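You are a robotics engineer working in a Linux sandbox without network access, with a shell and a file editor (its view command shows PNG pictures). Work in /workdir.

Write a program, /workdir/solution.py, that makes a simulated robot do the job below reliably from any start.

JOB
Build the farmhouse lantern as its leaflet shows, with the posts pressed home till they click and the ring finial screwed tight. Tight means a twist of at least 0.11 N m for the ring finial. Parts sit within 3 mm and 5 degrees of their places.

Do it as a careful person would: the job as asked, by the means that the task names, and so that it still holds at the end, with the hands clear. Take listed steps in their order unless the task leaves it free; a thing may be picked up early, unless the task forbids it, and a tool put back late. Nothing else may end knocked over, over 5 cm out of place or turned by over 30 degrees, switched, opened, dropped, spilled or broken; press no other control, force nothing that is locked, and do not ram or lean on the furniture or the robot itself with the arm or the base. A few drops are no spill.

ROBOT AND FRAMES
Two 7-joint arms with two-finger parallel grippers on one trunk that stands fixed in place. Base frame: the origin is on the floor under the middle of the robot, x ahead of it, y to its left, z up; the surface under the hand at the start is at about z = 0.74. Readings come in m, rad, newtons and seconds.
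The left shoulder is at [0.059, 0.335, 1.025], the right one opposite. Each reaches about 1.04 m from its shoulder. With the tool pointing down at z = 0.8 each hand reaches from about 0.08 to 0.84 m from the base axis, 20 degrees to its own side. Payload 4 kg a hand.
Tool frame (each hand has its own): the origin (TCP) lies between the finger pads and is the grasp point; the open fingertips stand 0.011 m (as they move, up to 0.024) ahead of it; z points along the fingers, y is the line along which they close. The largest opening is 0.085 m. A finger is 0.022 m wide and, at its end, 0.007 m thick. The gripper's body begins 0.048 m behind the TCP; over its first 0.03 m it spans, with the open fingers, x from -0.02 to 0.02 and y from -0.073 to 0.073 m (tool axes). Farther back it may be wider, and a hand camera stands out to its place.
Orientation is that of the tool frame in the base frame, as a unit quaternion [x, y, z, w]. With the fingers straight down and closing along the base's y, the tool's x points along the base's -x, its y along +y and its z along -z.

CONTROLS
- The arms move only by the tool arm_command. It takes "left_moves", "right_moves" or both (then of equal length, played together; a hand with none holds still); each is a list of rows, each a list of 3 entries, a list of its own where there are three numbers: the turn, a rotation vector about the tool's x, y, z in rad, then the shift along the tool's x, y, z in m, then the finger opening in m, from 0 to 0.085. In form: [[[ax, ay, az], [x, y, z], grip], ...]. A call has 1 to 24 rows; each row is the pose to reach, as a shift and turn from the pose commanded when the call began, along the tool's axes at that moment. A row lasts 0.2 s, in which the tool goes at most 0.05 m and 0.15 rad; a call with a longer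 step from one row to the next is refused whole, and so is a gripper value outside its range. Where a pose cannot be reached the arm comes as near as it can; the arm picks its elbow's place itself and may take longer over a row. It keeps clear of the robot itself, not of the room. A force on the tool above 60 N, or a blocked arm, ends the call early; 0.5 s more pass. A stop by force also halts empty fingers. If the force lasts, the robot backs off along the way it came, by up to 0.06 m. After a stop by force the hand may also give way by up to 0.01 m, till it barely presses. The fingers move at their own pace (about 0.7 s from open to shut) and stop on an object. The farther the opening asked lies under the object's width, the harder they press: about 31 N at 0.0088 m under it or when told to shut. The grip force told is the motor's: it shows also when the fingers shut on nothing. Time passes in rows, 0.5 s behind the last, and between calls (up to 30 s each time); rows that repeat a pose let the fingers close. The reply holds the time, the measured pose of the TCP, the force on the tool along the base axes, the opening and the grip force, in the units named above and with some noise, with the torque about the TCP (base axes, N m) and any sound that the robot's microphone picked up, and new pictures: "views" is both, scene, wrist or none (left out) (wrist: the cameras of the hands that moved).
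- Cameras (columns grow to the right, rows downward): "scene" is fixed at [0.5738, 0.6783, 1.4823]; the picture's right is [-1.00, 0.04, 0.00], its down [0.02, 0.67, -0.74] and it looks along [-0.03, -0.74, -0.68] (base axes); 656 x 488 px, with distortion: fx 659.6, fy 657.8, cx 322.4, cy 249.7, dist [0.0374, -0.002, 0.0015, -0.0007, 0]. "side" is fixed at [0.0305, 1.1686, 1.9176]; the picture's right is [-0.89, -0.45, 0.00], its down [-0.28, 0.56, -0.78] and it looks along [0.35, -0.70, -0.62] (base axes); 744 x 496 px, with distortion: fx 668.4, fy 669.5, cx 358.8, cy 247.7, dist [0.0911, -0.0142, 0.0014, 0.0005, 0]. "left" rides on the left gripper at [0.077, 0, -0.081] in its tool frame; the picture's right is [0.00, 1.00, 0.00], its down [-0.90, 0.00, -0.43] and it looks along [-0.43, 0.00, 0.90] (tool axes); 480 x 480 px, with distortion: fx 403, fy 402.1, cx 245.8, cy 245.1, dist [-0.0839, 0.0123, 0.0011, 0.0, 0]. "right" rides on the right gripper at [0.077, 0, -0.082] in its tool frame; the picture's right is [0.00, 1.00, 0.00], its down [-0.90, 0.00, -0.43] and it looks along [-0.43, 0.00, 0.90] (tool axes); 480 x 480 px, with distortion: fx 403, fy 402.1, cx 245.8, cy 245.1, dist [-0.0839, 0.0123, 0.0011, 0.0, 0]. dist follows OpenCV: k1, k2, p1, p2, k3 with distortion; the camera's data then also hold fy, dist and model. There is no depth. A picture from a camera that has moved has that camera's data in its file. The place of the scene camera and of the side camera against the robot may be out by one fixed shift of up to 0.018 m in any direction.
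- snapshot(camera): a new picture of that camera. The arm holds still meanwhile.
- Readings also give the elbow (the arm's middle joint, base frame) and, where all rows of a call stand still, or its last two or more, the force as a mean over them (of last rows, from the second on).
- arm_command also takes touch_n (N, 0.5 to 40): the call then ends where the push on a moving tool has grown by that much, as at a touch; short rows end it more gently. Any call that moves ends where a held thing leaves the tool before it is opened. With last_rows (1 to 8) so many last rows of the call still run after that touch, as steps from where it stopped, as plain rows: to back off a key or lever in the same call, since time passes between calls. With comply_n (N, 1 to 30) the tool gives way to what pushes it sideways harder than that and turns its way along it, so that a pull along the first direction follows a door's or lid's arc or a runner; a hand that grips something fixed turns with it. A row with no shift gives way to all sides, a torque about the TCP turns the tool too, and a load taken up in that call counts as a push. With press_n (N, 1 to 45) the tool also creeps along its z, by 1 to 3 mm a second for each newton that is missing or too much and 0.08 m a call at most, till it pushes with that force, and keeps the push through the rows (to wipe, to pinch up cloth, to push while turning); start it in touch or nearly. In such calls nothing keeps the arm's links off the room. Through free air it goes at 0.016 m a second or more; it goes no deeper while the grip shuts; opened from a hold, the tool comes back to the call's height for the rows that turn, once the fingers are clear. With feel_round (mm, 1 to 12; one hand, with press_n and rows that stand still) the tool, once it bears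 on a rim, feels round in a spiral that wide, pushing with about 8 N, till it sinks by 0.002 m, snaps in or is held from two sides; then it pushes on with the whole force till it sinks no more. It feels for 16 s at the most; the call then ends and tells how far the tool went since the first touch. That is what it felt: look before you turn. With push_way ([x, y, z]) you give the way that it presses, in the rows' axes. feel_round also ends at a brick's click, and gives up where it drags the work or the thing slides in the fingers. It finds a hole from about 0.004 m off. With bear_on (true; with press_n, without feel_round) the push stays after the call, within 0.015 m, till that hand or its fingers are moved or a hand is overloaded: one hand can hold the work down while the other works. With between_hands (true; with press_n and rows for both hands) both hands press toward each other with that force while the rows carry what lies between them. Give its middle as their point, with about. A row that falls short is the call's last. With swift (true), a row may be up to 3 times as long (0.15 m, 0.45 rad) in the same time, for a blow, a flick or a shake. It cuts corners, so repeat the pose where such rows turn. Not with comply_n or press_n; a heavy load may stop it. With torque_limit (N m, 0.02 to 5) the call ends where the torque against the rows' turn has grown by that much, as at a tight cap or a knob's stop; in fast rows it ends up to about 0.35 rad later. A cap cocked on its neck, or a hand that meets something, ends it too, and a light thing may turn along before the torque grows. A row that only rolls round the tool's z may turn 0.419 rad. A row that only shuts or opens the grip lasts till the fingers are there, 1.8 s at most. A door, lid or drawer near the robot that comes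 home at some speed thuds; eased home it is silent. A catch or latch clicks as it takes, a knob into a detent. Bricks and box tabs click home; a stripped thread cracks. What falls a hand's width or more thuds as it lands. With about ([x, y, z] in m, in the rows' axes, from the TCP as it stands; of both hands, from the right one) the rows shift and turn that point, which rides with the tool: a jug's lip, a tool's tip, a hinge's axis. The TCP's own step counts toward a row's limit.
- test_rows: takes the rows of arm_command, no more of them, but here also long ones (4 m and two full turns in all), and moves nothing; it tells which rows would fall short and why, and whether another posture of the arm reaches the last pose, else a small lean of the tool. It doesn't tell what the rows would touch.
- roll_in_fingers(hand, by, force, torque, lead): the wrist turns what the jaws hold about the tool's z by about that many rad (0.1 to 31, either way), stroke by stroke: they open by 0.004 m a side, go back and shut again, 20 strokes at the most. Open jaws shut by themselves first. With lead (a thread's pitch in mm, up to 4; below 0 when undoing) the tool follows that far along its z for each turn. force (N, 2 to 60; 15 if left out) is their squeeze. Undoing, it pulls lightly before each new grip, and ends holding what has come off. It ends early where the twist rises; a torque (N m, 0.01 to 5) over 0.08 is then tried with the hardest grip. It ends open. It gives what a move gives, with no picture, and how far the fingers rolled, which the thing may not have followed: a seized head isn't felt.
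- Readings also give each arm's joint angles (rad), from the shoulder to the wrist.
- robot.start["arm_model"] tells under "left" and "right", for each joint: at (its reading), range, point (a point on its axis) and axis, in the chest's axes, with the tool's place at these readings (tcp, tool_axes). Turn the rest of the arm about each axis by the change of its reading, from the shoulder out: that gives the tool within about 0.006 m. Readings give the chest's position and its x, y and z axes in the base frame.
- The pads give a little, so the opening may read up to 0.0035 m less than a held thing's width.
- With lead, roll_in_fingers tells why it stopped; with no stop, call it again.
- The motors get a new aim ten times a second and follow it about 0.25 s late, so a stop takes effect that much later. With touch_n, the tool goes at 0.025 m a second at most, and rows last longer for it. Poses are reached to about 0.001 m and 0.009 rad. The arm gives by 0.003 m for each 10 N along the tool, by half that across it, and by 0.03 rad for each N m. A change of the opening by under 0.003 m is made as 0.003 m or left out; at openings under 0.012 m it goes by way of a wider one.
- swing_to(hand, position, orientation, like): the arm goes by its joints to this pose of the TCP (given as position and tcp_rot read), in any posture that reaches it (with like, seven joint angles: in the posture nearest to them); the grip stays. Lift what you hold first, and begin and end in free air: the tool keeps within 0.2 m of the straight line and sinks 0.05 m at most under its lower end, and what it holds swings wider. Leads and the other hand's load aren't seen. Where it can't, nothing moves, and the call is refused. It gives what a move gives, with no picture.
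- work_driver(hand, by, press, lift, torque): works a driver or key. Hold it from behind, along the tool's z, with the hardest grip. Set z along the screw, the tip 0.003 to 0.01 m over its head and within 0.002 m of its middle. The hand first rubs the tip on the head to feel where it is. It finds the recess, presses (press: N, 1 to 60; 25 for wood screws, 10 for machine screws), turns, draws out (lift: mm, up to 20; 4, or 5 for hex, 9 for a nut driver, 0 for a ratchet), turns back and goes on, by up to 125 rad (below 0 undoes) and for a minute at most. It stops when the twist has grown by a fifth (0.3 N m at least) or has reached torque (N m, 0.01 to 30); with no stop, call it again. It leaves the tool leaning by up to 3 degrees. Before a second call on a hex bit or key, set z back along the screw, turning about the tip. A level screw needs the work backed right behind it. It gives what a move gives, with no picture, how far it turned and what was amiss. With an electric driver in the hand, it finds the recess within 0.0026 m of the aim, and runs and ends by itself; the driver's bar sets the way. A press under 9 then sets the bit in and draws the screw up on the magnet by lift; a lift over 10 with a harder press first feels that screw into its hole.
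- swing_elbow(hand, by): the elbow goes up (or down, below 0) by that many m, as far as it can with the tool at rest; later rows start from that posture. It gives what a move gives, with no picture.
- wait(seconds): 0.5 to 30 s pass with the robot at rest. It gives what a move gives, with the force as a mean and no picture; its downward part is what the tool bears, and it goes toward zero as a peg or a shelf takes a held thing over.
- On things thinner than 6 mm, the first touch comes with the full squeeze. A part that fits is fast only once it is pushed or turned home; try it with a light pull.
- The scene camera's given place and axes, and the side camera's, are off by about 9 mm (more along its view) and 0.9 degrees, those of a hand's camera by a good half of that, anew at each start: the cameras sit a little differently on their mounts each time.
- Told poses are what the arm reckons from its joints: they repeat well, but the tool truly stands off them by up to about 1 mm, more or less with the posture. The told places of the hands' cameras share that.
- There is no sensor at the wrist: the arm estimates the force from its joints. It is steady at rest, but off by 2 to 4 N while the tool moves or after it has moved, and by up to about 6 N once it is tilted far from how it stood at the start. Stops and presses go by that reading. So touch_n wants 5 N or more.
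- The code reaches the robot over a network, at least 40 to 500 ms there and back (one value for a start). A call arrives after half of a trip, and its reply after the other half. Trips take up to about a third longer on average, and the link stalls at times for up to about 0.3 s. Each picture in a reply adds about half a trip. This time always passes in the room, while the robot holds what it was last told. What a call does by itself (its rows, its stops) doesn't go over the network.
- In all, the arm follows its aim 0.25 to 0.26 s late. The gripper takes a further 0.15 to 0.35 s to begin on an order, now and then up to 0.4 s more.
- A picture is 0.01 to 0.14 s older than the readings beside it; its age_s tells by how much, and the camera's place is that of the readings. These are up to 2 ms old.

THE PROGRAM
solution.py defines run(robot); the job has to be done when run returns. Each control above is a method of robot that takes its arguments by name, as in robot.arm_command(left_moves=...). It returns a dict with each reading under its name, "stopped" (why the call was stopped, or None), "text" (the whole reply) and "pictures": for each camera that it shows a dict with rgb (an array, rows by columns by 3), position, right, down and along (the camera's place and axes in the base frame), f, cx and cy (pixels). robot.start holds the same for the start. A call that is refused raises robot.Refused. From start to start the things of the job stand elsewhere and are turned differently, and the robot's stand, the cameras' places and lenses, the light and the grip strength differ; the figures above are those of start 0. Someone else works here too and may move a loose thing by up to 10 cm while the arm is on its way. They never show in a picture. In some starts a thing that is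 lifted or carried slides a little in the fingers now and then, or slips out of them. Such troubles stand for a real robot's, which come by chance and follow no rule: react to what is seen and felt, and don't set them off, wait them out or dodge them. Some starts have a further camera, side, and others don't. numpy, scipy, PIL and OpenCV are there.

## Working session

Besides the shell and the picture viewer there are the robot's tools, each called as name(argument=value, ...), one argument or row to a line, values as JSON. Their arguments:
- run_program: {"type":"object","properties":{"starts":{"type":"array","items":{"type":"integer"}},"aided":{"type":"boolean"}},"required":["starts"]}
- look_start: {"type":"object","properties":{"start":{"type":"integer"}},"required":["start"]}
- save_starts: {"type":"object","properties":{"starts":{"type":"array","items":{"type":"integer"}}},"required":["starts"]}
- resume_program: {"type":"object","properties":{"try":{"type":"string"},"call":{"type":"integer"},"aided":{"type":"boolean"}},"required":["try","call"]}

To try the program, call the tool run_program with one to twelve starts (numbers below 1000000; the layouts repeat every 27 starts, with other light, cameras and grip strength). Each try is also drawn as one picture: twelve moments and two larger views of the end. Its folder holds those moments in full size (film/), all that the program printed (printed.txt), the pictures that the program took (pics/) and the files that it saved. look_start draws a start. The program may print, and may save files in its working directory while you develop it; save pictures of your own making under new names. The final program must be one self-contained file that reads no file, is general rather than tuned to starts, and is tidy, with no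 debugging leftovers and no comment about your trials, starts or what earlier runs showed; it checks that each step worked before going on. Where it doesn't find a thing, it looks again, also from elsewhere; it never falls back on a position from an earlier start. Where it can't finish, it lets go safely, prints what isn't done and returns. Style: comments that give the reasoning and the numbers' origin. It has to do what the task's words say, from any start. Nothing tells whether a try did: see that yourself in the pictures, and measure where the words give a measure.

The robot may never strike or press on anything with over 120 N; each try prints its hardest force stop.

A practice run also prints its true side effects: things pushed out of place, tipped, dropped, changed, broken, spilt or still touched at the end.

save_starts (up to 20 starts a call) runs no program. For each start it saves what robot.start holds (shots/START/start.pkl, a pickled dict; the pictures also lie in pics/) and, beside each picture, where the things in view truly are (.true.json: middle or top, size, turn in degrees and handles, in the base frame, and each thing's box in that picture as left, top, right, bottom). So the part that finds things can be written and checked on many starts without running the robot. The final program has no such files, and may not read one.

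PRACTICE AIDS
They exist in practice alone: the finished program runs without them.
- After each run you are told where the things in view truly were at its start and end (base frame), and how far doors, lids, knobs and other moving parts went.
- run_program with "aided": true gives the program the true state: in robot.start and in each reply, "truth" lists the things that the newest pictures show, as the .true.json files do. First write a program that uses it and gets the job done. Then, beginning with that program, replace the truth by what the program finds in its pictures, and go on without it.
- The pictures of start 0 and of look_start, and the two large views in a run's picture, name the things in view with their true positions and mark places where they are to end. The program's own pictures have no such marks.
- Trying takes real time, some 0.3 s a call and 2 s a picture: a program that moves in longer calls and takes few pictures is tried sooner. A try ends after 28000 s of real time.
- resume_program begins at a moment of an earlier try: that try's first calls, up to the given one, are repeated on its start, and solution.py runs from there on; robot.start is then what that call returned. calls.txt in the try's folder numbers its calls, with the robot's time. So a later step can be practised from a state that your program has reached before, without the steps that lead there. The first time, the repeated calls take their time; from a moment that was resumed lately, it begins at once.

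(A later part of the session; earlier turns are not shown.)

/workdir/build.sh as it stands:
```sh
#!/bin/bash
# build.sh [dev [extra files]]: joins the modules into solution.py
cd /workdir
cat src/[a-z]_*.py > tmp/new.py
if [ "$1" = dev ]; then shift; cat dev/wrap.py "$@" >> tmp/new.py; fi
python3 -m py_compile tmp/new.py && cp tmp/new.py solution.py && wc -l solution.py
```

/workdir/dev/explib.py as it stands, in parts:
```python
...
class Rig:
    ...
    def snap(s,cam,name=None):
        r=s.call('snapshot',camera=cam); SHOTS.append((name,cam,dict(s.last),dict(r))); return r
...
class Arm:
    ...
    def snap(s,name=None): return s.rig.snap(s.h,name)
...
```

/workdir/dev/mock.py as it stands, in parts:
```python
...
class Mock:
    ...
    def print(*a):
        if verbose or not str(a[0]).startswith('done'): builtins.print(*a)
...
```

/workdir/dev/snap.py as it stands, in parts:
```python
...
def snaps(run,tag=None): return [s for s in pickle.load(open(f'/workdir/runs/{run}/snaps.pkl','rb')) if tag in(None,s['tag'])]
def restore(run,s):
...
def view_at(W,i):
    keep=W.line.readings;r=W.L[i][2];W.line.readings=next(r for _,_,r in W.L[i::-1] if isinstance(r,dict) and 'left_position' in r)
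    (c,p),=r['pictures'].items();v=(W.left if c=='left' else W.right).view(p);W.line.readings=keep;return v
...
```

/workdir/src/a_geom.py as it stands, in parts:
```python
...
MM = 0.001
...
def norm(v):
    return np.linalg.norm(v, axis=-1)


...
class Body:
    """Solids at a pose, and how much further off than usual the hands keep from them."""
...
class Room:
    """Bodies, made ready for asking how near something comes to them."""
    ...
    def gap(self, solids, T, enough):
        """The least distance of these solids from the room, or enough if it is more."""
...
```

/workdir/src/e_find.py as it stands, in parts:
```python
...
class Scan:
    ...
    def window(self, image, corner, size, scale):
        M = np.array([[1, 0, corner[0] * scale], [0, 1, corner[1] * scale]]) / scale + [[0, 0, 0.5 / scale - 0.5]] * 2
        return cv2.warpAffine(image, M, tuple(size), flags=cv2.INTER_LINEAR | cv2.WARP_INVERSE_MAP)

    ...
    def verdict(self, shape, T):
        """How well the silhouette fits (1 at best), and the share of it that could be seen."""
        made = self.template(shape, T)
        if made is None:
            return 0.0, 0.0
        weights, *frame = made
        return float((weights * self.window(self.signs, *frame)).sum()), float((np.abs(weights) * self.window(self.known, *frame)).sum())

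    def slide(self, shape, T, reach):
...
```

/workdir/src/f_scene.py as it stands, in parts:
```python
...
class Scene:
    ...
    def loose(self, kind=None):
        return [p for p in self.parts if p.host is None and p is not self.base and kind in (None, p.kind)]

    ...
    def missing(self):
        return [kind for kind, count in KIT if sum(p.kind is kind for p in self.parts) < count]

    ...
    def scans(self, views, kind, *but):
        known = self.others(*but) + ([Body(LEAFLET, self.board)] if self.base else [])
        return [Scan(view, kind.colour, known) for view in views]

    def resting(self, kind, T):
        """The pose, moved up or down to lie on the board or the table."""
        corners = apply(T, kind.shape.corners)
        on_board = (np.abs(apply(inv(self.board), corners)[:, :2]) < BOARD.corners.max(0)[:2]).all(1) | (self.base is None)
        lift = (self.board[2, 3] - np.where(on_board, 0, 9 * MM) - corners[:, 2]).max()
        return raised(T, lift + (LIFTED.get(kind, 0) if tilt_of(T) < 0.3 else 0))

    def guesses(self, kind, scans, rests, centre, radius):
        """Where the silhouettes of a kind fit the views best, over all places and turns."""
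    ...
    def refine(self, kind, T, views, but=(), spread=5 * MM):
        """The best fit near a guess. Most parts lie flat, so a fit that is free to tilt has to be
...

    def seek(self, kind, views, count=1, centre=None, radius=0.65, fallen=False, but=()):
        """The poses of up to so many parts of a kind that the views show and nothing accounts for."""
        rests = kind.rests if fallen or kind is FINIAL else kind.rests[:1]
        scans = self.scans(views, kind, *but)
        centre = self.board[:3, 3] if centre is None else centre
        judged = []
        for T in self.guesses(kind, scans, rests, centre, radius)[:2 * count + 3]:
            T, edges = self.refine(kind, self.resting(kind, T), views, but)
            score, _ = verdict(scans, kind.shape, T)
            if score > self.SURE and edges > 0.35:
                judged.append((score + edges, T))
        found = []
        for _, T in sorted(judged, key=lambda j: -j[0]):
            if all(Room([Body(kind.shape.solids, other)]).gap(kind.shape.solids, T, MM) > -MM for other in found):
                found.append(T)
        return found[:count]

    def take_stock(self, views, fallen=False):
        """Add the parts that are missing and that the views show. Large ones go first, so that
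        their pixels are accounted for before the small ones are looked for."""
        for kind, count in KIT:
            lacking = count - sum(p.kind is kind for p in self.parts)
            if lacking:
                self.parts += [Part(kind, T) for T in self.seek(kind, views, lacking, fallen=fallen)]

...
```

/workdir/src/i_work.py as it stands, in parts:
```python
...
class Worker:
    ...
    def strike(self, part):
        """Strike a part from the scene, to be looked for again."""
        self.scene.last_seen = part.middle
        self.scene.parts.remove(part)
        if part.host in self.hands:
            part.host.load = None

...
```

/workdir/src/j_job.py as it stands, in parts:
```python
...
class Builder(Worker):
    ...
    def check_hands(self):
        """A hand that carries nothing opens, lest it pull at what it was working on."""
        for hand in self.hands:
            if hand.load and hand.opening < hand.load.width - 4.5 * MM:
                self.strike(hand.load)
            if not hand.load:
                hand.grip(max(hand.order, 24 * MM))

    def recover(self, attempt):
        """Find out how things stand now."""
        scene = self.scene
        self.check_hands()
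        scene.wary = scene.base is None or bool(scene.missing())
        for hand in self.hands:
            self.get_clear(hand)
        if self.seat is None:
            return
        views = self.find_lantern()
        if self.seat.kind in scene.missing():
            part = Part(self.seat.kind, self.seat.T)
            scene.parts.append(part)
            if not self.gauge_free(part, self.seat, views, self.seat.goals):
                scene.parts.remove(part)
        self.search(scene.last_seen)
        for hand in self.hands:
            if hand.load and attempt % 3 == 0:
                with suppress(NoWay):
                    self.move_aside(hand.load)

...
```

```bash
cd /workdir; grep -h "seek panel\|seek post" runs/021_start*/log.txt | cut -c1-260 | head -24
```

```text
[19 59s]      seek panel 4 5.3s vs truth [ 0.5  1.2 -0.1] tilt 0.2/0; vs truth [ 1.   0.9 -0.6] tilt 0.2/0; vs truth [ 0.8  0.8 -0.2] tilt 0.0/0; vs truth [-0.  -0.4  0.1] tilt 0.0/0
[19 59s]      seek post 4 4.8s vs truth [ 0.3  0.  -1.5] tilt 0.0/0; vs truth [ 0.3  0.3 -1.5] tilt 0.1/0; vs truth [-0.   0.2 -1.4] tilt 0.0/0; vs truth [ 0.7  0.6 -1.4] tilt 0.0/0
[19 64s]      seek panel 4 5.9s vs truth [1.6 0.4 0.5] tilt 0.3/0; vs truth [ 1.5 -0.1  0.3] tilt 0.2/0; vs truth [ 1.  -0.2  0.5] tilt 0.1/0; vs truth [ 3.1 -1.1  0.7] tilt 0.0/0
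[19 64s]      seek post 4 5.0s vs truth [ 1.1 -0.5 -0.8] tilt 0.0/0; vs truth [ 1.3 -0.7 -0.9] tilt 0.1/0; vs truth [ 0.9 -0.3 -0.8] tilt 0.1/0; vs truth [ 2.7 -1.2 -1.4] tilt 0.1/0
[16 63s]      seek panel 4 7.0s vs truth [-0.   1.4  0.3] tilt 0.2/0; vs truth [-0.6  0.3  0.1] tilt 0.1/0; vs truth [-0.3  0.6 -0. ] tilt 0.1/0; vs truth [-0.3  0.3  0.1] tilt 0.1/0
[16 63s]      seek post 4 4.3s vs truth [-0.4  0.4 -1.3] tilt 0.0/0; vs truth [-0.2  0.9 -1.4] tilt 0.1/0; vs truth [-0.6  0.7 -1.4] tilt 0.0/0; vs truth [-0.2  0.4 -1.2] tilt 0.1/0
[19 64s]      seek panel 4 6.5s vs truth [ 0.6  0.5 -0.2] tilt 0.1/0; vs truth [ 0.5 -0.  -0.2] tilt 0.1/0; vs truth [ 0.6 -0.2 -0.5] tilt 0.1/0; vs truth [ 0.8 -0.2 -0.4] tilt 0.1/0
[19 64s]      seek post 4 5.3s vs truth [ 0.8 -0.1 -1.2] tilt 0.1/0; vs truth [ 0.9 -2.8 -3. ] tilt 0.0/0; vs truth [ 1.3  0.2 -1.7] tilt 0.1/0; vs truth [ 2.7 -2.1 -1.9] tilt 0.0/0
[401 707s]      seek post 1 4.3s vs truth [ 1.1 -0.1 -0.7] tilt 90.0/90
[16 65s]      seek panel 3 5.7s vs truth [-0.1  1.   0.4] tilt 0.2/0; vs truth [ 0.1  0.6 -0.1] tilt 0.2/0; vs truth [-0.   0.7  0.1] tilt 0.1/0
[16 65s]      seek post 4 5.0s vs truth [-0.5 -0.  -1. ] tilt 0.1/0; vs truth [-0.2 -0.1 -1.1] tilt 0.0/0; vs truth [-0.1  0.3 -1.4] tilt 0.2/0; vs truth [ 3.2 -1.4 -1.5] tilt 0.1/0
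[23 101s]      seek panel 1 1.4s vs truth [-0.8  0.8  0.3] tilt 0.1/0
[19 64s]      seek panel 4 4.7s vs truth [ 0.1  0.6 -0.4] tilt 0.0/0; vs truth [ 0.3  0.7 -0.6] tilt 0.1/0; vs truth [ 0.2  1.2 -0.2] tilt 0.2/0; vs truth [-0.4  1.  -0.2] tilt 0.0/0
[19 64s]      seek post 3 4.1s vs truth [ 0.4 -0.1 -1.7] tilt 0.0/0; vs truth [-0.1 -0.2 -1.7] tilt 0.0/0; vs truth [-0.5 -0.2 -1.7] tilt 0.0/0
[26 97s]      seek post 1 3.5s vs truth [-0.1  0.  -1.7] tilt 0.0/0
[19 66s]      seek panel 4 7.0s vs truth [-1.5  0.7 -0.9] tilt 0.6/0; vs truth [0.1 0.3 0.9] tilt 0.3/0; vs truth [0.2 0.7 0.8] tilt 0.1/0; vs truth [-0.1  2.1  1.2] tilt 0.1/0
[19 66s]      seek post 4 5.8s vs truth [-0.2  0.1 -0.3] tilt 0.0/0; vs truth [-0.   0.1 -0.3] tilt 0.1/0; vs truth [-0.4 -0.  -0.3] tilt 0.0/0; vs truth [ 3.2  1.4 -0.4] tilt 0.0/0
[16 66s]      seek panel 3 7.3s vs truth [-0.4 -0.1  1.9] tilt 1.4/0; vs truth [0.7 1.1 0.1] tilt 0.3/0; vs truth [ 0.1 -0.2 -0.3] tilt 0.1/0
[16 66s]      seek post 2 5.2s vs truth [ 0.2 -0.  -1.3] tilt 0.0/0; vs truth [ 0.2  0.1 -1.1] tilt 0.2/0
[23 104s]      seek panel 1 1.7s vs truth [ 0.  -1.1  0. ] tilt 0.0/0
[23 104s]      seek post 2 9.6s vs truth [-0.  -0.3 -1.4] tilt 0.0/0; vs truth [ 0.4 -0.9 -1.5] tilt 0.0/0
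```

```bash
cd /workdir; python3 - <<'E'
def sub(f,a,b,n=1):
    s=open(f).read(); assert s.count(a)==n,(f,a,s.count(a)); open(f,'w').write(s.replace(a,b))
sub('src/e_find.py','''        """How well the silhouette fits (1 at best), and the share of it that could be seen."""''',
'''        """How well the silhouette fits (1 at best), and the share of it that could be seen. A clear
        band counts only as far as the inside shows too."""''')
sub('src/e_find.py','''        return float((weights * self.window(self.signs, *frame)).sum()), float((np.abs(weights) * self.window(self.known, *frame)).sum())
''','''        known = self.window(self.known, *frame)
        inside, both = (np.maximum(weights, 0) * known).sum(), (np.abs(weights) * known).sum()
        share = min(both, 2.5 * inside)
        return float((weights * self.window(self.signs, *frame)).sum() * share / max(both, 1e-6)), float(share)
''')
sub('src/f_scene.py','''        found = []
        for _, T in sorted(judged, key=lambda j: -j[0]):
            if all(Room([Body(kind.shape.solids, other)]).gap(kind.shape.solids, T, MM) > -MM for other in found):
''','''        found, known = [], [p.T for p in self.parts if p.kind is kind]
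        for _, T in sorted(judged, key=lambda j: -j[0]):
            if all(Room([Body(kind.shape.solids, other)]).gap(kind.shape.solids, T, MM) > -MM for other in known + found):
''')
sub('src/f_scene.py',"def seek(self, kind, views, count=1, centre=None, radius=0.65, fallen=False, but=()):","def seek(self, kind, views, count=1, fallen=False):")
sub('src/f_scene.py','''        scans = self.scans(views, kind, *but)
        centre = self.board[:3, 3] if centre is None else centre
        judged = []
        for T in self.guesses(kind, scans, rests, centre, radius)[:2 * count + 3]:
            T, edges = self.refine(kind, self.resting(kind, T), views, but)
''','''        scans, judged = self.scans(views, kind), []
        for T in self.guesses(kind, scans, rests, self.board[:3, 3], 0.65)[:2 * count + 3]:
            T, edges = self.refine(kind, self.resting(kind, T), views)
''')
sub('src/j_job.py','''        self.check_hands()
        scene.wary =''','''        self.check_hands()
        if self.seat and attempt % 3 == 2:
            for part in scene.loose(self.seat.kind):
                self.strike(part)
        scene.wary =''')
E
cat > dev/s5.py <<'E'
exec(open('/workdir/dev/snap.py').read())
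# the survey on logged pictures
for run in sys.argv[1:]:
    s=snaps(run)[0];W=restore(run,s);sc=W.scene;n=len(sc.parts);old=list(sc.parts);sc.parts=[sc.base]
    idx=[i for i in range(1,s['n']) if W.L[i][0]=='snapshot'];t=time.time()
    sc.take_stock([view_at(W,i) for i in idx[:3]]);first=[k.name for k in sc.missing()]
    if first and idx[7:]: sc.take_stock([view_at(W,i) for i in idx[7:10]],fallen=True)
    d=[min(norm(p.middle-o.middle) for o in old if o.kind is p.kind)*1000 for p in sc.parts]
    print(run,first,[k.name for k in sc.missing()],'worst',round(max(d),1),round(time.time()-t),flush=True)
E
export OMP_NUM_THREADS=1; (python3 dev/s5.py 021_start{109,111,115,116} > tmp/o1.txt 2>&1 &); python3 dev/s5.py 021_start{120,124,126,133}; cat tmp/o1.txt; python3 dev/mock.py "[12]"; ./build.sh dev
```

```text
021_start120 ['panel'] ['panel'] worst 0.0 19
021_start124 ['candle', 'post'] ['post'] worst 0.2 20
021_start126 [] [] worst 0.4 19
021_start133 ['panel', 'post'] ['panel', 'post'] worst 0.0 20
021_start109 ['candle'] [] worst 0.4 19
021_start111 [] [] worst 0.0 17
021_start115 [] [] worst 0.0 18
021_start116 ['candle'] [] worst 0.3 22
layout 12 t 886 swings 82 short rows 21 ['approach', 'grip', 'play', 'call'] cpu 25
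2651 solution.py
```

```bash
cd /workdir; ls; wc -l src/*.py; ls runs; cat build.sh; ls dev
```

```text
build.sh
dev
old
pics
runs
shots
solution.py
src
start0
tmp
   292 src/a_geom.py
   243 src/b_view.py
   218 src/c_parts.py
   317 src/d_arm.py
   116 src/e_find.py
   254 src/f_scene.py
   259 src/g_plan.py
   142 src/h_align.py
   398 src/i_work.py
   313 src/j_job.py
  2552 total
003_start0
004_start0
005_start0
006_start21
007_start21
008_start21
009_start21
010_start21
011_start21
012_start21
013_start21
014_start21
015_start21
016_start100
016_start101
016_start102
016_start103
017_start0
017_start21
018_start21
019_start21
020_start0
020_start104
020_start105
020_start21
021_start109
021_start111
021_start115
021_start116
021_start120
021_start124
021_start126
021_start133
#!/bin/bash
# build.sh [dev [extra files]]: joins the modules into solution.py
cd /workdir
cat src/[a-z]_*.py > tmp/new.py
if [ "$1" = dev ]; then shift; cat dev/wrap.py "$@" >> tmp/new.py; fi
python3 -m py_compile tmp/new.py && cp tmp/new.py solution.py && wc -l solution.py
c1.py
collect.py
d1.py
explib.py
h.py
lay.py
layouts.pkl
lg
m2.py
m3.py
m4.py
mock.py
mont.py
p1.py
pp.py
ref.py
replay.py
rl.py
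s1.py
s2.py
s3.py
s4.py
s5.py
show.py
show1.py
snap.py
snapcode.py
t1.py
t2.py
t3.py
t4.py
t5.py
t6.py
t7.py
t8.py
t9.py
w1.py
wrap.py
x1.py
```

```bash
cd /workdir; cat src/e_find.py
```

```text
# ------------------------------------------------------------------------------------------
# Finding parts by their colour and their silhouette
# ------------------------------------------------------------------------------------------

def ramp(x, zero, one):
    return np.clip((x - zero) / (one - zero), 0, 1)


def colours(image):
    """How white, black and green each pixel is, from 0 to 1. Hue and brightness are taken as
    logarithms against the wooden board in the same picture, which cancels the camera's cast
    and exposure. Against the board the table is 0.65 less warm and the white parts 0.35 less."""
    r, g, b = np.log(image + 6).transpose(2, 0, 1)
    warm, red, light = r - b, r - g, (r + g + b) / 3
    lit = light > np.percentile(light, 90) - 0.9
    wood = lit & (warm > 0.33) & (red > 0.1)
    ground = wood | (lit & (warm < -0.08))
    green = ramp(g - np.maximum(r, b), 0.0, 0.1) * ramp(g - (r + b) / 2, 0.1, 0.18)
    warm = warm - (np.median(warm[wood]) if wood.mean() > 0.03 else 0.48)
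    red = red - (np.median(red[wood]) if wood.mean() > 0.03 else 0.17)
    light = light - np.median(light[ground] if ground.mean() > 0.05 else light[lit])
    no_wood, no_table = ramp(red, -0.035, -0.075), ramp(warm, -0.56, -0.47)
    # Black faces that mirror the lamps are nearly as bright as the table in the shade.
    black = np.maximum(ramp(light, -0.85, -1.15), no_wood * ramp(light, -0.42 + 0.15 * no_table, -0.62 + 0.15 * no_table))
    white = no_wood * no_table * ramp(light, -0.8, -0.55)
    return {"white": white * (1 - green), "black": black * (1 - green), "green": green, "any": np.maximum.reduce([white, black, green])}


def silhouette(view, solids, T, size, corner=(0, 0), scale=1.0):
    """A mask of the pixels that solids cover, in a window of the picture at some scale."""
    mask = np.zeros((size[1], size[0]), np.uint8)
    points = apply(inv(view.T) @ T, np.vstack([solid.corners for solid in solids]))
    pixels = np.round(((view.pixels(points) + 0.5 - corner) * scale - 0.5) * 8).astype(np.int32)
    first = 0
    for solid in solids:
        these = slice(first, first + len(solid.corners))
        first = these.stop
        if points[these, 2].max() > 0.01:
            cv2.fillConvexPoly(mask, cv2.convexHull(pixels[these]), 1, cv2.LINE_8, 3)
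    return mask


def grown(mask, by):
    return cv2.dilate(mask, cv2.getStructuringElement(cv2.MORPH_ELLIPSE, (2 * by + 1, 2 * by + 1)))


class Scan:
    """What one view says about a colour: +1 where it shows, -1 where it doesn't, and 0 where
    the robot or a body that is accounted for may hide it."""

    GRAIN = 1.5 * MM   # the size of a pixel at which silhouettes are compared

    def __init__(self, view, colour, bodies):
        self.view = view
        covered = sum(silhouette(view, body.solids, body.T, view.size) for body in view.screens + list(bodies))
        self.known = 1 - grown((covered + np.zeros(view.size[::-1], np.uint8) > 0).astype(np.uint8), 2).astype(np.float32)
        self.signs = (2 * view.colours[colour] - 1).astype(np.float32) * self.known

    def window(self, image, corner, size, scale):
        M = np.array([[1, 0, corner[0] * scale], [0, 1, corner[1] * scale]]) / scale + [[0, 0, 0.5 / scale - 0.5]] * 2
        return cv2.warpAffine(image, M, tuple(size), flags=cv2.INTER_LINEAR | cv2.WARP_INVERSE_MAP)

    def template(self, shape, T):
        """Weights that sum to 1/2 inside the silhouette and to -1/2 in a band round it."""
        points = apply(inv(self.view.T) @ T, shape.corners)
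        pixels = self.view.pixels(points)
        if points[:, 2].min() < 0.03 or (pixels.max(0) < 0).any() or (pixels.min(0) > self.view.size).any():
            return None
        scale = min(1.0, points[:, 2].mean() / self.view.focal[0] / self.GRAIN)
        corner = pixels.min(0) - 6 / scale
        size = (np.ptp(pixels, axis=0) * scale + 12).astype(int)
        inner = silhouette(self.view, shape.solids, T, size, corner, scale)
        band = grown(inner, 4) - grown(inner, 1)
        return (inner / inner.sum() - band / band.sum()).astype(np.float32) / 2, corner, size, scale

    def verdict(self, shape, T):
        """How well the silhouette fits (1 at best), and the share of it that could be seen. A clear
        band counts only as far as the inside shows too."""
        made = self.template(shape, T)
        if made is None:
            return 0.0, 0.0
        weights, *frame = made
        known = self.window(self.known, *frame)
        inside, both = (np.maximum(weights, 0) * known).sum(), (np.abs(weights) * known).sum()
        share = min(both, 2.5 * inside)
        return float((weights * self.window(self.signs, *frame)).sum() * share / max(both, 1e-6)), float(share)

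    def slide(self, shape, T, reach):
        """The best score within reach of a pose, sliding on the level, and the pose that has it."""
        made = self.template(shape, T)
        if made is None:
            return 0.0, T
        weights, corner, size, scale = made
        rim = int(reach / self.GRAIN)
        area = self.window(self.signs, corner - rim / scale, size + 2 * rim, scale)
        _, score, _, best = cv2.minMaxLoc(cv2.matchTemplate(area, weights, cv2.TM_CCORR))
        middle = apply(T, shape.middle)
        moved = self.view.on_plane(self.view.project(middle) + (np.array(best) - rim) / scale, middle[2])[0]
        return score, shift(moved - middle) @ T

    def promising(self, shape, T, reach):
        """Whether there is enough of the colour near a pose to make up half the silhouette."""
        made = self.template(shape, T)
        if made is None:
            return False
        weights, corner, size, scale = made
        rim = int(reach / self.GRAIN) + (size.max() - size) // 2
        return (self.window(self.signs, corner - rim / scale, size + 2 * rim, scale) > 0).sum() > 0.45 * (weights > 0).sum()


def verdict(scans, shape, T):
    """The silhouette's fit over several views. What is less than 0.8 in sight loses in proportion."""
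    scores, shares = np.array([scan.verdict(shape, T) for scan in scans]).T
    return float(scores @ shares / max(shares @ shares, 0.8 * shares.max(), 1e-6)), float(shares.max())
```

```bash
cd /workdir; cat src/f_scene.py; cat dev/s5.py; cat dev/snap.py
```

```text
# ------------------------------------------------------------------------------------------
# What is known of the table
# ------------------------------------------------------------------------------------------

class Part:
    """One part. Its pose is kept relative to its host: the hand that holds it, the base that it
    is fitted to, or nothing while it lies loose."""

    def __init__(self, kind, T):
        self.kind, self.host, self.local = kind, None, T
        self.width = 0.0      # between the pads, when it was taken
        self.anchor = None    # the part that carries it, once it is fitted

    @property
    def T(self):
        return self.local if self.host is None else self.host.T @ self.local

    @property
    def middle(self):
        return apply(self.T, self.kind.shape.middle)

    def pass_to(self, host):
        self.local = self.T if host is None else inv(host.T) @ self.T
        self.host = host

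    def body(self):
        return Body(self.kind.shape.solids, self.T)


def board_shape():
    """Origin: the middle of the top face. Its rear edge merges with the leaflet's foot."""
    s = Shape()
    s.solid(box(165, 420, -9, 0))
    s.edge((-165, -420, 0), (-165, 420, 0), Z, -X)
    for side in (1, -1):
        s.edge((-165, side * 420, 0), (165, side * 420, 0), Z, side * Y)
    return s


BOARD = board_shape()
# Round the board: the table, the leaflet on its stand behind it, and the wall to its right.
TABLE = [Solid(box(520, 900, -60, -9))]
LEAFLET = [Solid(box(100, 215, -9, -3, 268), box(15, 215, 250, 260, 353))]
WALL = [Solid(box(1000, 50, -100, 1500, 0, -660))]
TRUNK = [Solid(box(200, 450, 0, 900))]
UNSEEN = [Solid(box(330, 700, 0, 160))]   # as high as a post in its rack
# The racks hold posts and panels by their lowest 16 mm, and the disc lies on a block.
STANDS = {POST: [Solid(box(18, 18, -16, 0))], PANEL: [Solid(box(12, 55, 0, 15))], DISC: [Solid(box(14, 14, -8, 0))]}
LIFTED = {POST: 4 * MM, DISC: 8 * MM}
KIT = [(FRAME, 1), (ROOF, 1), (WREATH, 1), (CANDLE, 1), (PANEL, 4), (POST, 4), (HOLDER, 1), (DISC, 1), (FINIAL, 1)]


def shaken(view, turn_sigma=0.08 * DEG, shift_sigma=0.6 * MM):
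    """A view's chain with the error of the arm's told pose as an unknown."""
    return [view.chain[0], Unknown(np.eye(4), turn_sigma, shift_sigma)] + view.chain[1:]


class Scene:
    SURE = 0.55   # silhouettes of parts in place score 0.7 to 1, chance fits up to about 0.45
    CELL = 0.05

    def __init__(self, table_height):
        self.board = shift(0.6, 0, table_height + 9 * MM)
        self.base = None
        self.parts, self.stands = [], []
        self.wary, self.last_seen = True, None

    def loose(self, kind=None):
        return [p for p in self.parts if p.host is None and p is not self.base and kind in (None, p.kind)]

    def fitted(self, *kinds):
        return [p for p in self.parts if p.host is self.base and (p.kind in kinds or not kinds)]

    def missing(self):
        return [kind for kind, count in KIT if sum(p.kind is kind for p in self.parts) < count]

    def others(self, *but):
        return [p.body() for p in self.parts if p not in but]

    def obstacles(self, *but):
        """All that a hand has to keep off. While a part is missing it may be anywhere on the table."""
        return ([Body(p.kind.shape.solids, p.T, 2 * MM if p.host is None else 0) for p in self.parts if p not in but]
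                + [Body(TABLE + BOARD.solids, self.board), Body(LEAFLET, self.board, 8 * MM), Body(WALL, self.board, 20 * MM),
                   Body(TRUNK, np.eye(4))] + self.stands + [Body(UNSEEN, self.board)] * self.wary)

    def scans(self, views, kind, *but):
        known = self.others(*but) + ([Body(LEAFLET, self.board)] if self.base else [])
        return [Scan(view, kind.colour, known) for view in views]

    def resting(self, kind, T):
        """The pose, moved up or down to lie on the board or the table."""
        corners = apply(T, kind.shape.corners)
        on_board = (np.abs(apply(inv(self.board), corners)[:, :2]) < BOARD.corners.max(0)[:2]).all(1) | (self.base is None)
        lift = (self.board[2, 3] - np.where(on_board, 0, 9 * MM) - corners[:, 2]).max()
        return raised(T, lift + (LIFTED.get(kind, 0) if tilt_of(T) < 0.3 else 0))

    def guesses(self, kind, scans, rests, centre, radius):
        """Where the silhouettes of a kind fit the views best, over all places and turns."""
        shape, found = kind.shape, []
        steps = np.arange(-radius, radius + 1e-6, self.CELL)
        cells = [centre + [x, y, 0] for x in steps for y in steps if 0.25 < centre[0] + x < self.board[0, 3] + 0.35]
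        for rest in rests:
            lying = rest @ shift(-shape.middle)
            period = 2 * np.pi if tilt_of(rest) > 0.3 else 2 * np.pi / kind.turns if kind.turns else 1e-3
            # Turn in steps that move the outermost point by 5 mm.
            count = int(np.ceil(period * norm(apply(lying, shape.corners)[:, :2]).max() / (5 * MM)))
            for cell in cells:
                first = self.resting(kind, upright(cell) @ lying)
                for scan in scans:
                    if scan.promising(shape, first, 0.6 * self.CELL):
                        turned = [turn_about(cell, Z * period * k / count) @ first for k in range(count)]
                        found += sorted((scan.slide(shape, T, 0.6 * self.CELL) for T in turned), key=lambda f: -f[0])[:2]
        distinct = []
        for score, T in sorted(found, key=lambda f: -f[0]):
            if score > 0.25 and all(not self.alike(kind, T, other) for other in distinct):
                distinct.append(T)
        return distinct

    @staticmethod
    def alike(kind, A, B, distance=8 * MM, angle=20 * DEG):
        return norm(apply(A, kind.shape.middle) - apply(B, kind.shape.middle)) < distance and apart(kind.nearest(A, B), B)[1] < angle

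    def fitting(self, kind, T, views, others, spread, lean):
        """Fit a loose part's edges, starting from a guess. Returns its pose and the agreement."""
        middle = apply(T, kind.shape.middle)
        moved = Unknown(shift(middle), [lean, lean, 10 * DEG], [spread, spread, 0.7 * MM + lean * 0.02])
        chain = [moved, shift(-middle) @ T]
        sights = [Sight(view, kind.shape, backwards(shaken(view)) + chain, others) for view in views]
        sights = [sight for sight in sights if len(sight.samples) > 10]
        if not sights:
            return T, 0.0
        first = np.clip(max(1.2 * spread * s.view.focal[0] / norm(s.view.T[:3, 3] - middle) for s in sights), 4, 20)
        fit(sights, np.geomspace(first, 1.5, 8))
        return product(chain), agreement(sights, 1.5)

    def refine(self, kind, T, views, but=(), spread=5 * MM):
        """The best fit near a guess. Most parts lie flat, so a fit that is free to tilt has to be
        clearly better. Edges that run side by side can trap a fit, so a poor one starts anew."""
        others, middle = self.others(*but), apply(T, kind.shape.middle)
        best = self.fitting(kind, T, views, others, spread, spread * 1.2 * DEG / MM)
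        down = min((rest[2, :3] for rest in kind.rests), key=lambda up: angle_between(T[:3, :3] @ up, Z))
        flat = self.resting(kind, turn_about(middle, rotvec(swing(T[:3, :3] @ down, Z))) @ T)
        if apart(flat, T)[1] < 12 * DEG and abs(apply(flat, kind.shape.middle) - middle)[2] < 8 * MM:
            bonus, radius = 0.06, norm((apply(flat, kind.shape.corners) - middle)[:, :2]).max()
            steps = [shift(4 * MM * np.array(way)) for way in ((0, 0, 0), X, -X, Y, -Y)]
            steps += [turn_about(middle, Z * by * MM / radius) for by in (5, -5, 10)]
            for step in steps:
                again = self.fitting(kind, step @ flat, views, others, min(spread, 3 * MM), 0.2 * DEG)
                if again[1] + bonus > best[1]:
                    best, bonus = again, -0.06
                if best[1] > 0.85:
                    break
        return best

    def gone(self, part, view):
        """Whether a view shows plainly that a part is not where it was."""
        score, share = verdict(self.scans([view], part.kind, part), part.kind.shape, part.T)
        return share > 0.6 and score < 0.2 and self.fitting(part.kind, part.T, [view], self.others(part), 2 * MM, 2 * DEG)[1] < 0.35

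    def seek(self, kind, views, count=1, fallen=False):
        """The poses of up to so many parts of a kind that the views show and nothing accounts for."""
        rests = kind.rests if fallen or kind is FINIAL else kind.rests[:1]
        scans, judged = self.scans(views, kind), []
        for T in self.guesses(kind, scans, rests, self.board[:3, 3], 0.65)[:2 * count + 3]:
            T, edges = self.refine(kind, self.resting(kind, T), views)
            score, _ = verdict(scans, kind.shape, T)
            if score > self.SURE and edges > 0.35:
                judged.append((score + edges, T))
        found, known = [], [p.T for p in self.parts if p.kind is kind]
        for _, T in sorted(judged, key=lambda j: -j[0]):
            if all(Room([Body(kind.shape.solids, other)]).gap(kind.shape.solids, T, MM) > -MM for other in known + found):
                found.append(T)
        return found[:count]

    def take_stock(self, views, fallen=False):
        """Add the parts that are missing and that the views show. Large ones go first, so that
        their pixels are accounted for before the small ones are looked for."""
        for kind, count in KIT:
            lacking = count - sum(p.kind is kind for p in self.parts)
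            if lacking:
                self.parts += [Part(kind, T) for T in self.seek(kind, views, lacking, fallen=fallen)]

    def levelled(self, T):
        """A pose of the base, set flat on the board, with its x axis the one that points ahead."""
        return upright([*T[:2, 3], self.board[2, 3] + 24 * MM], wrap(yaw_of(T), np.pi / 2))

    def calibrate(self, views):
        """Fit the base and both cameras' mounts together. Each view alone would let a mount's
        error pass for a shift of the base; views from several sides tell the two apart."""
        base = Unknown(self.levelled(self.base.T), [0.05 * DEG, 0.05 * DEG, 3 * DEG], [10 * MM, 10 * MM, 3 * MM])
        mounts = {view.hand: Unknown(view.hand.mount, 0.6 * DEG, 6 * MM) for view in views}
        for view in views:
            view.chain[1] = mounts[view.hand]
        sights = [Sight(view, BASE.shape, backwards(shaken(view, 0.03 * DEG, 0.3 * MM)) + [base]) for view in views]
        fit(sights, (20, 16, 12, 8, 6, 4, 3, 2, 2, 1.5))
        for view in views:
            view.hand.mount = view.chain[1] = mounts[view.hand].T
        self.base.local = base.T
        return agreement(sights)

    def find_board(self, views):
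        """The base stands near the middle of the board, squared to it."""
        board = Unknown(upright(self.base.T[:3, 3] - 24 * MM * Z, wrap(yaw_of(self.base.T), np.pi / 2)) @ shift(20 * MM * X),
                        [1e-4, 1e-4, 3 * DEG], [20 * MM, 20 * MM, 1e-4])
        fit([Sight(view, BOARD, backwards(shaken(view)) + [board]) for view in views], (25, 18, 12, 8, 5, 3, 2))
        self.board = board.T

    def lantern_guesses(self, views):
        """Poses from which to fit the lantern: where it was, round about there, since its many
        upright edges can trap a fit, and where its silhouette shows."""
        here, built = self.levelled(self.base.T), [self.base] + self.fitted()
        yield here
        yield from (here @ upright(10 * MM * level(k * np.pi / 3), yaw * DEG) for yaw in (0, -7, 7) for k in range(6))
        shape = Shape()
        for part in built:
            for solid in part.kind.shape.solids:
                shape.solid(apply(inv(self.base.T) @ part.T, solid.corners) / MM)
        kind = Kind("lantern", shape, "any", 4, [-Z])
        yield from self.guesses(kind, self.scans(views, kind, *built), [turn(Z * (yaw_of(here) - np.pi / 4))], here[:3, 3], 0.1)[:12]

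    def follow_lantern(self, views):
        """Fit the base anew, with all that is built on it. False if it isn't to be seen."""
        best, found = 0.65, None
        for guess in self.lantern_guesses(views):
            base = Unknown(self.levelled(guess), [0.05 * DEG, 0.05 * DEG, 5 * DEG], [10 * MM, 10 * MM, 1 * MM])
            chains = {self.base: [base], **{part: [base, part.local] for part in self.fitted()}}
            bodies = {part: Body(part.kind.shape.solids, product(chains.get(part, [part.T]))) for part in self.parts}
            eyes = [backwards(shaken(view)) for view in views]
            sights = [Sight(view, part.kind.shape, eye + chain, [body for p, body in bodies.items() if p is not part])
                      for part, chain in chains.items() if part.kind.colour == "white" for view, eye in zip(views, eyes)]
            fit(sights, np.geomspace(12, 1.5, 8))
            if agreement(sights) > best:
                best, found = agreement(sights), base.T
            if best > 0.8:
                break
        if found is not None:
            self.base.local = found
        return found is not None

    def bare_spots(self, view, count=3):
        """Places on the board with room round them, on which a picture shows nothing, not even a shadow's edge."""
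        grid = apply(self.board, [(x, y, 0) for x in np.arange(-0.12, 0.121, 0.02) for y in np.arange(-0.38, 0.381, 0.02)])
        room = Room(self.others() + self.stands + [Body([Solid(box(110, 110, -24, 200))], self.base.T)]).distances(grid + 10 * MM * Z).min(1)
        light = cv2.GaussianBlur(np.log(view.image.mean(2) + 6), (0, 0), 1.0)
        edges = cv2.morphologyEx(light, cv2.MORPH_GRADIENT, np.ones((5, 5)))
        pixels = view.project(grid[:, None] + np.vstack([circle(r, 0, count=24) for r in (3, 8, 13, 18, 23)]) * MM)
        cost = sample(edges, pixels).max(1) / 0.03 + np.maximum(0.07 - room, 0) / 0.008 + np.maximum(grid[:, 0] - 0.6, 0) / 0.06
        spots = []
        for k in np.argsort(cost):
            if room[k] > 0.03 and view.inside(pixels[k]).all() and all(norm(grid[k] - spot) > 0.05 for spot in spots):
                spots.append(grid[k])
        return spots[:count]
exec(open('/workdir/dev/snap.py').read())
# the survey on logged pictures
for run in sys.argv[1:]:
    s=snaps(run)[0];W=restore(run,s);sc=W.scene;n=len(sc.parts);old=list(sc.parts);sc.parts=[sc.base]
    idx=[i for i in range(1,s['n']) if W.L[i][0]=='snapshot'];t=time.time()
    sc.take_stock([view_at(W,i) for i in idx[:3]]);first=[k.name for k in sc.missing()]
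    if first and idx[7:]: sc.take_stock([view_at(W,i) for i in idx[7:10]],fallen=True)
    d=[min(norm(p.middle-o.middle) for o in old if o.kind is p.kind)*1000 for p in sc.parts]
    print(run,first,[k.name for k in sc.missing()],'worst',round(max(d),1),round(time.time()-t),flush=True)
exec(open('/workdir/dev/h.py').read())
sys.path.insert(0,'/workdir/dev')
import rl,functools
KINDS={k.name:k for k in (BASE,HOLDER,WREATH,CANDLE,POST,PANEL,FRAME,ROOF,DISC,FINIAL)}
class Done(BaseException): pass
@functools.lru_cache(1)
def tape(run): return rl.load(run)
def snaps(run,tag=None): return [s for s in pickle.load(open(f'/workdir/runs/{run}/snaps.pkl','rb')) if tag in(None,s['tag'])]
def restore(run,s):
    L=tape(run);W=Builder(Still(L[0][2]));sc=W.scene
    W.line.readings=next(r for _,_,r in L[s['n']::-1] if isinstance(r,dict) and 'left_position' in r)
    for h,m,o in zip(W.hands,s['mounts'],s['orders']): h.mount,h.order=m,o;h.note_aim(None)
    sc.board,sc.wary=s['board'],s['wary'];sc.parts=[Part(KINDS[k],T.copy()) for k,_,T,_ in s['parts']];sc.base=sc.parts[s['base']]
    for p,(_,host,_,w) in zip(sc.parts,s['parts']):
        p.width=w;p.host=host and {'base':sc.base,'left':W.left,'right':W.right}[host]
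        if p.host in W.hands: p.host.load=p
    for p in sc.fitted():
        under={ROOF:FRAME,DISC:ROOF,FINIAL:ROOF,WREATH:HOLDER,CANDLE:HOLDER}.get(p.kind);p.anchor=sc.fitted(under)[0] if under else sc.base
    sc.stands=[Body(STANDS[KINDS[k]],T) for k,T in s['stands']]
    W.seat=s['seat'] and Seat(KINDS[s['seat'][0]],sc.parts[s['seat'][1]],s['seat'][2])
    W.part=None if s['part'] is None else sc.parts[s['part']];W.L=L
    return W
def view_at(W,i):
    keep=W.line.readings;r=W.L[i][2];W.line.readings=next(r for _,_,r in W.L[i::-1] if isinstance(r,dict) and 'left_position' in r)
    (c,p),=r['pictures'].items();v=(W.left if c=='left' else W.right).view(p);W.line.readings=keep;return v
def truth_at(W,i):
    t=W.L[i][2].get('truth',[]);return t['things'] if isinstance(t,dict) else t
```

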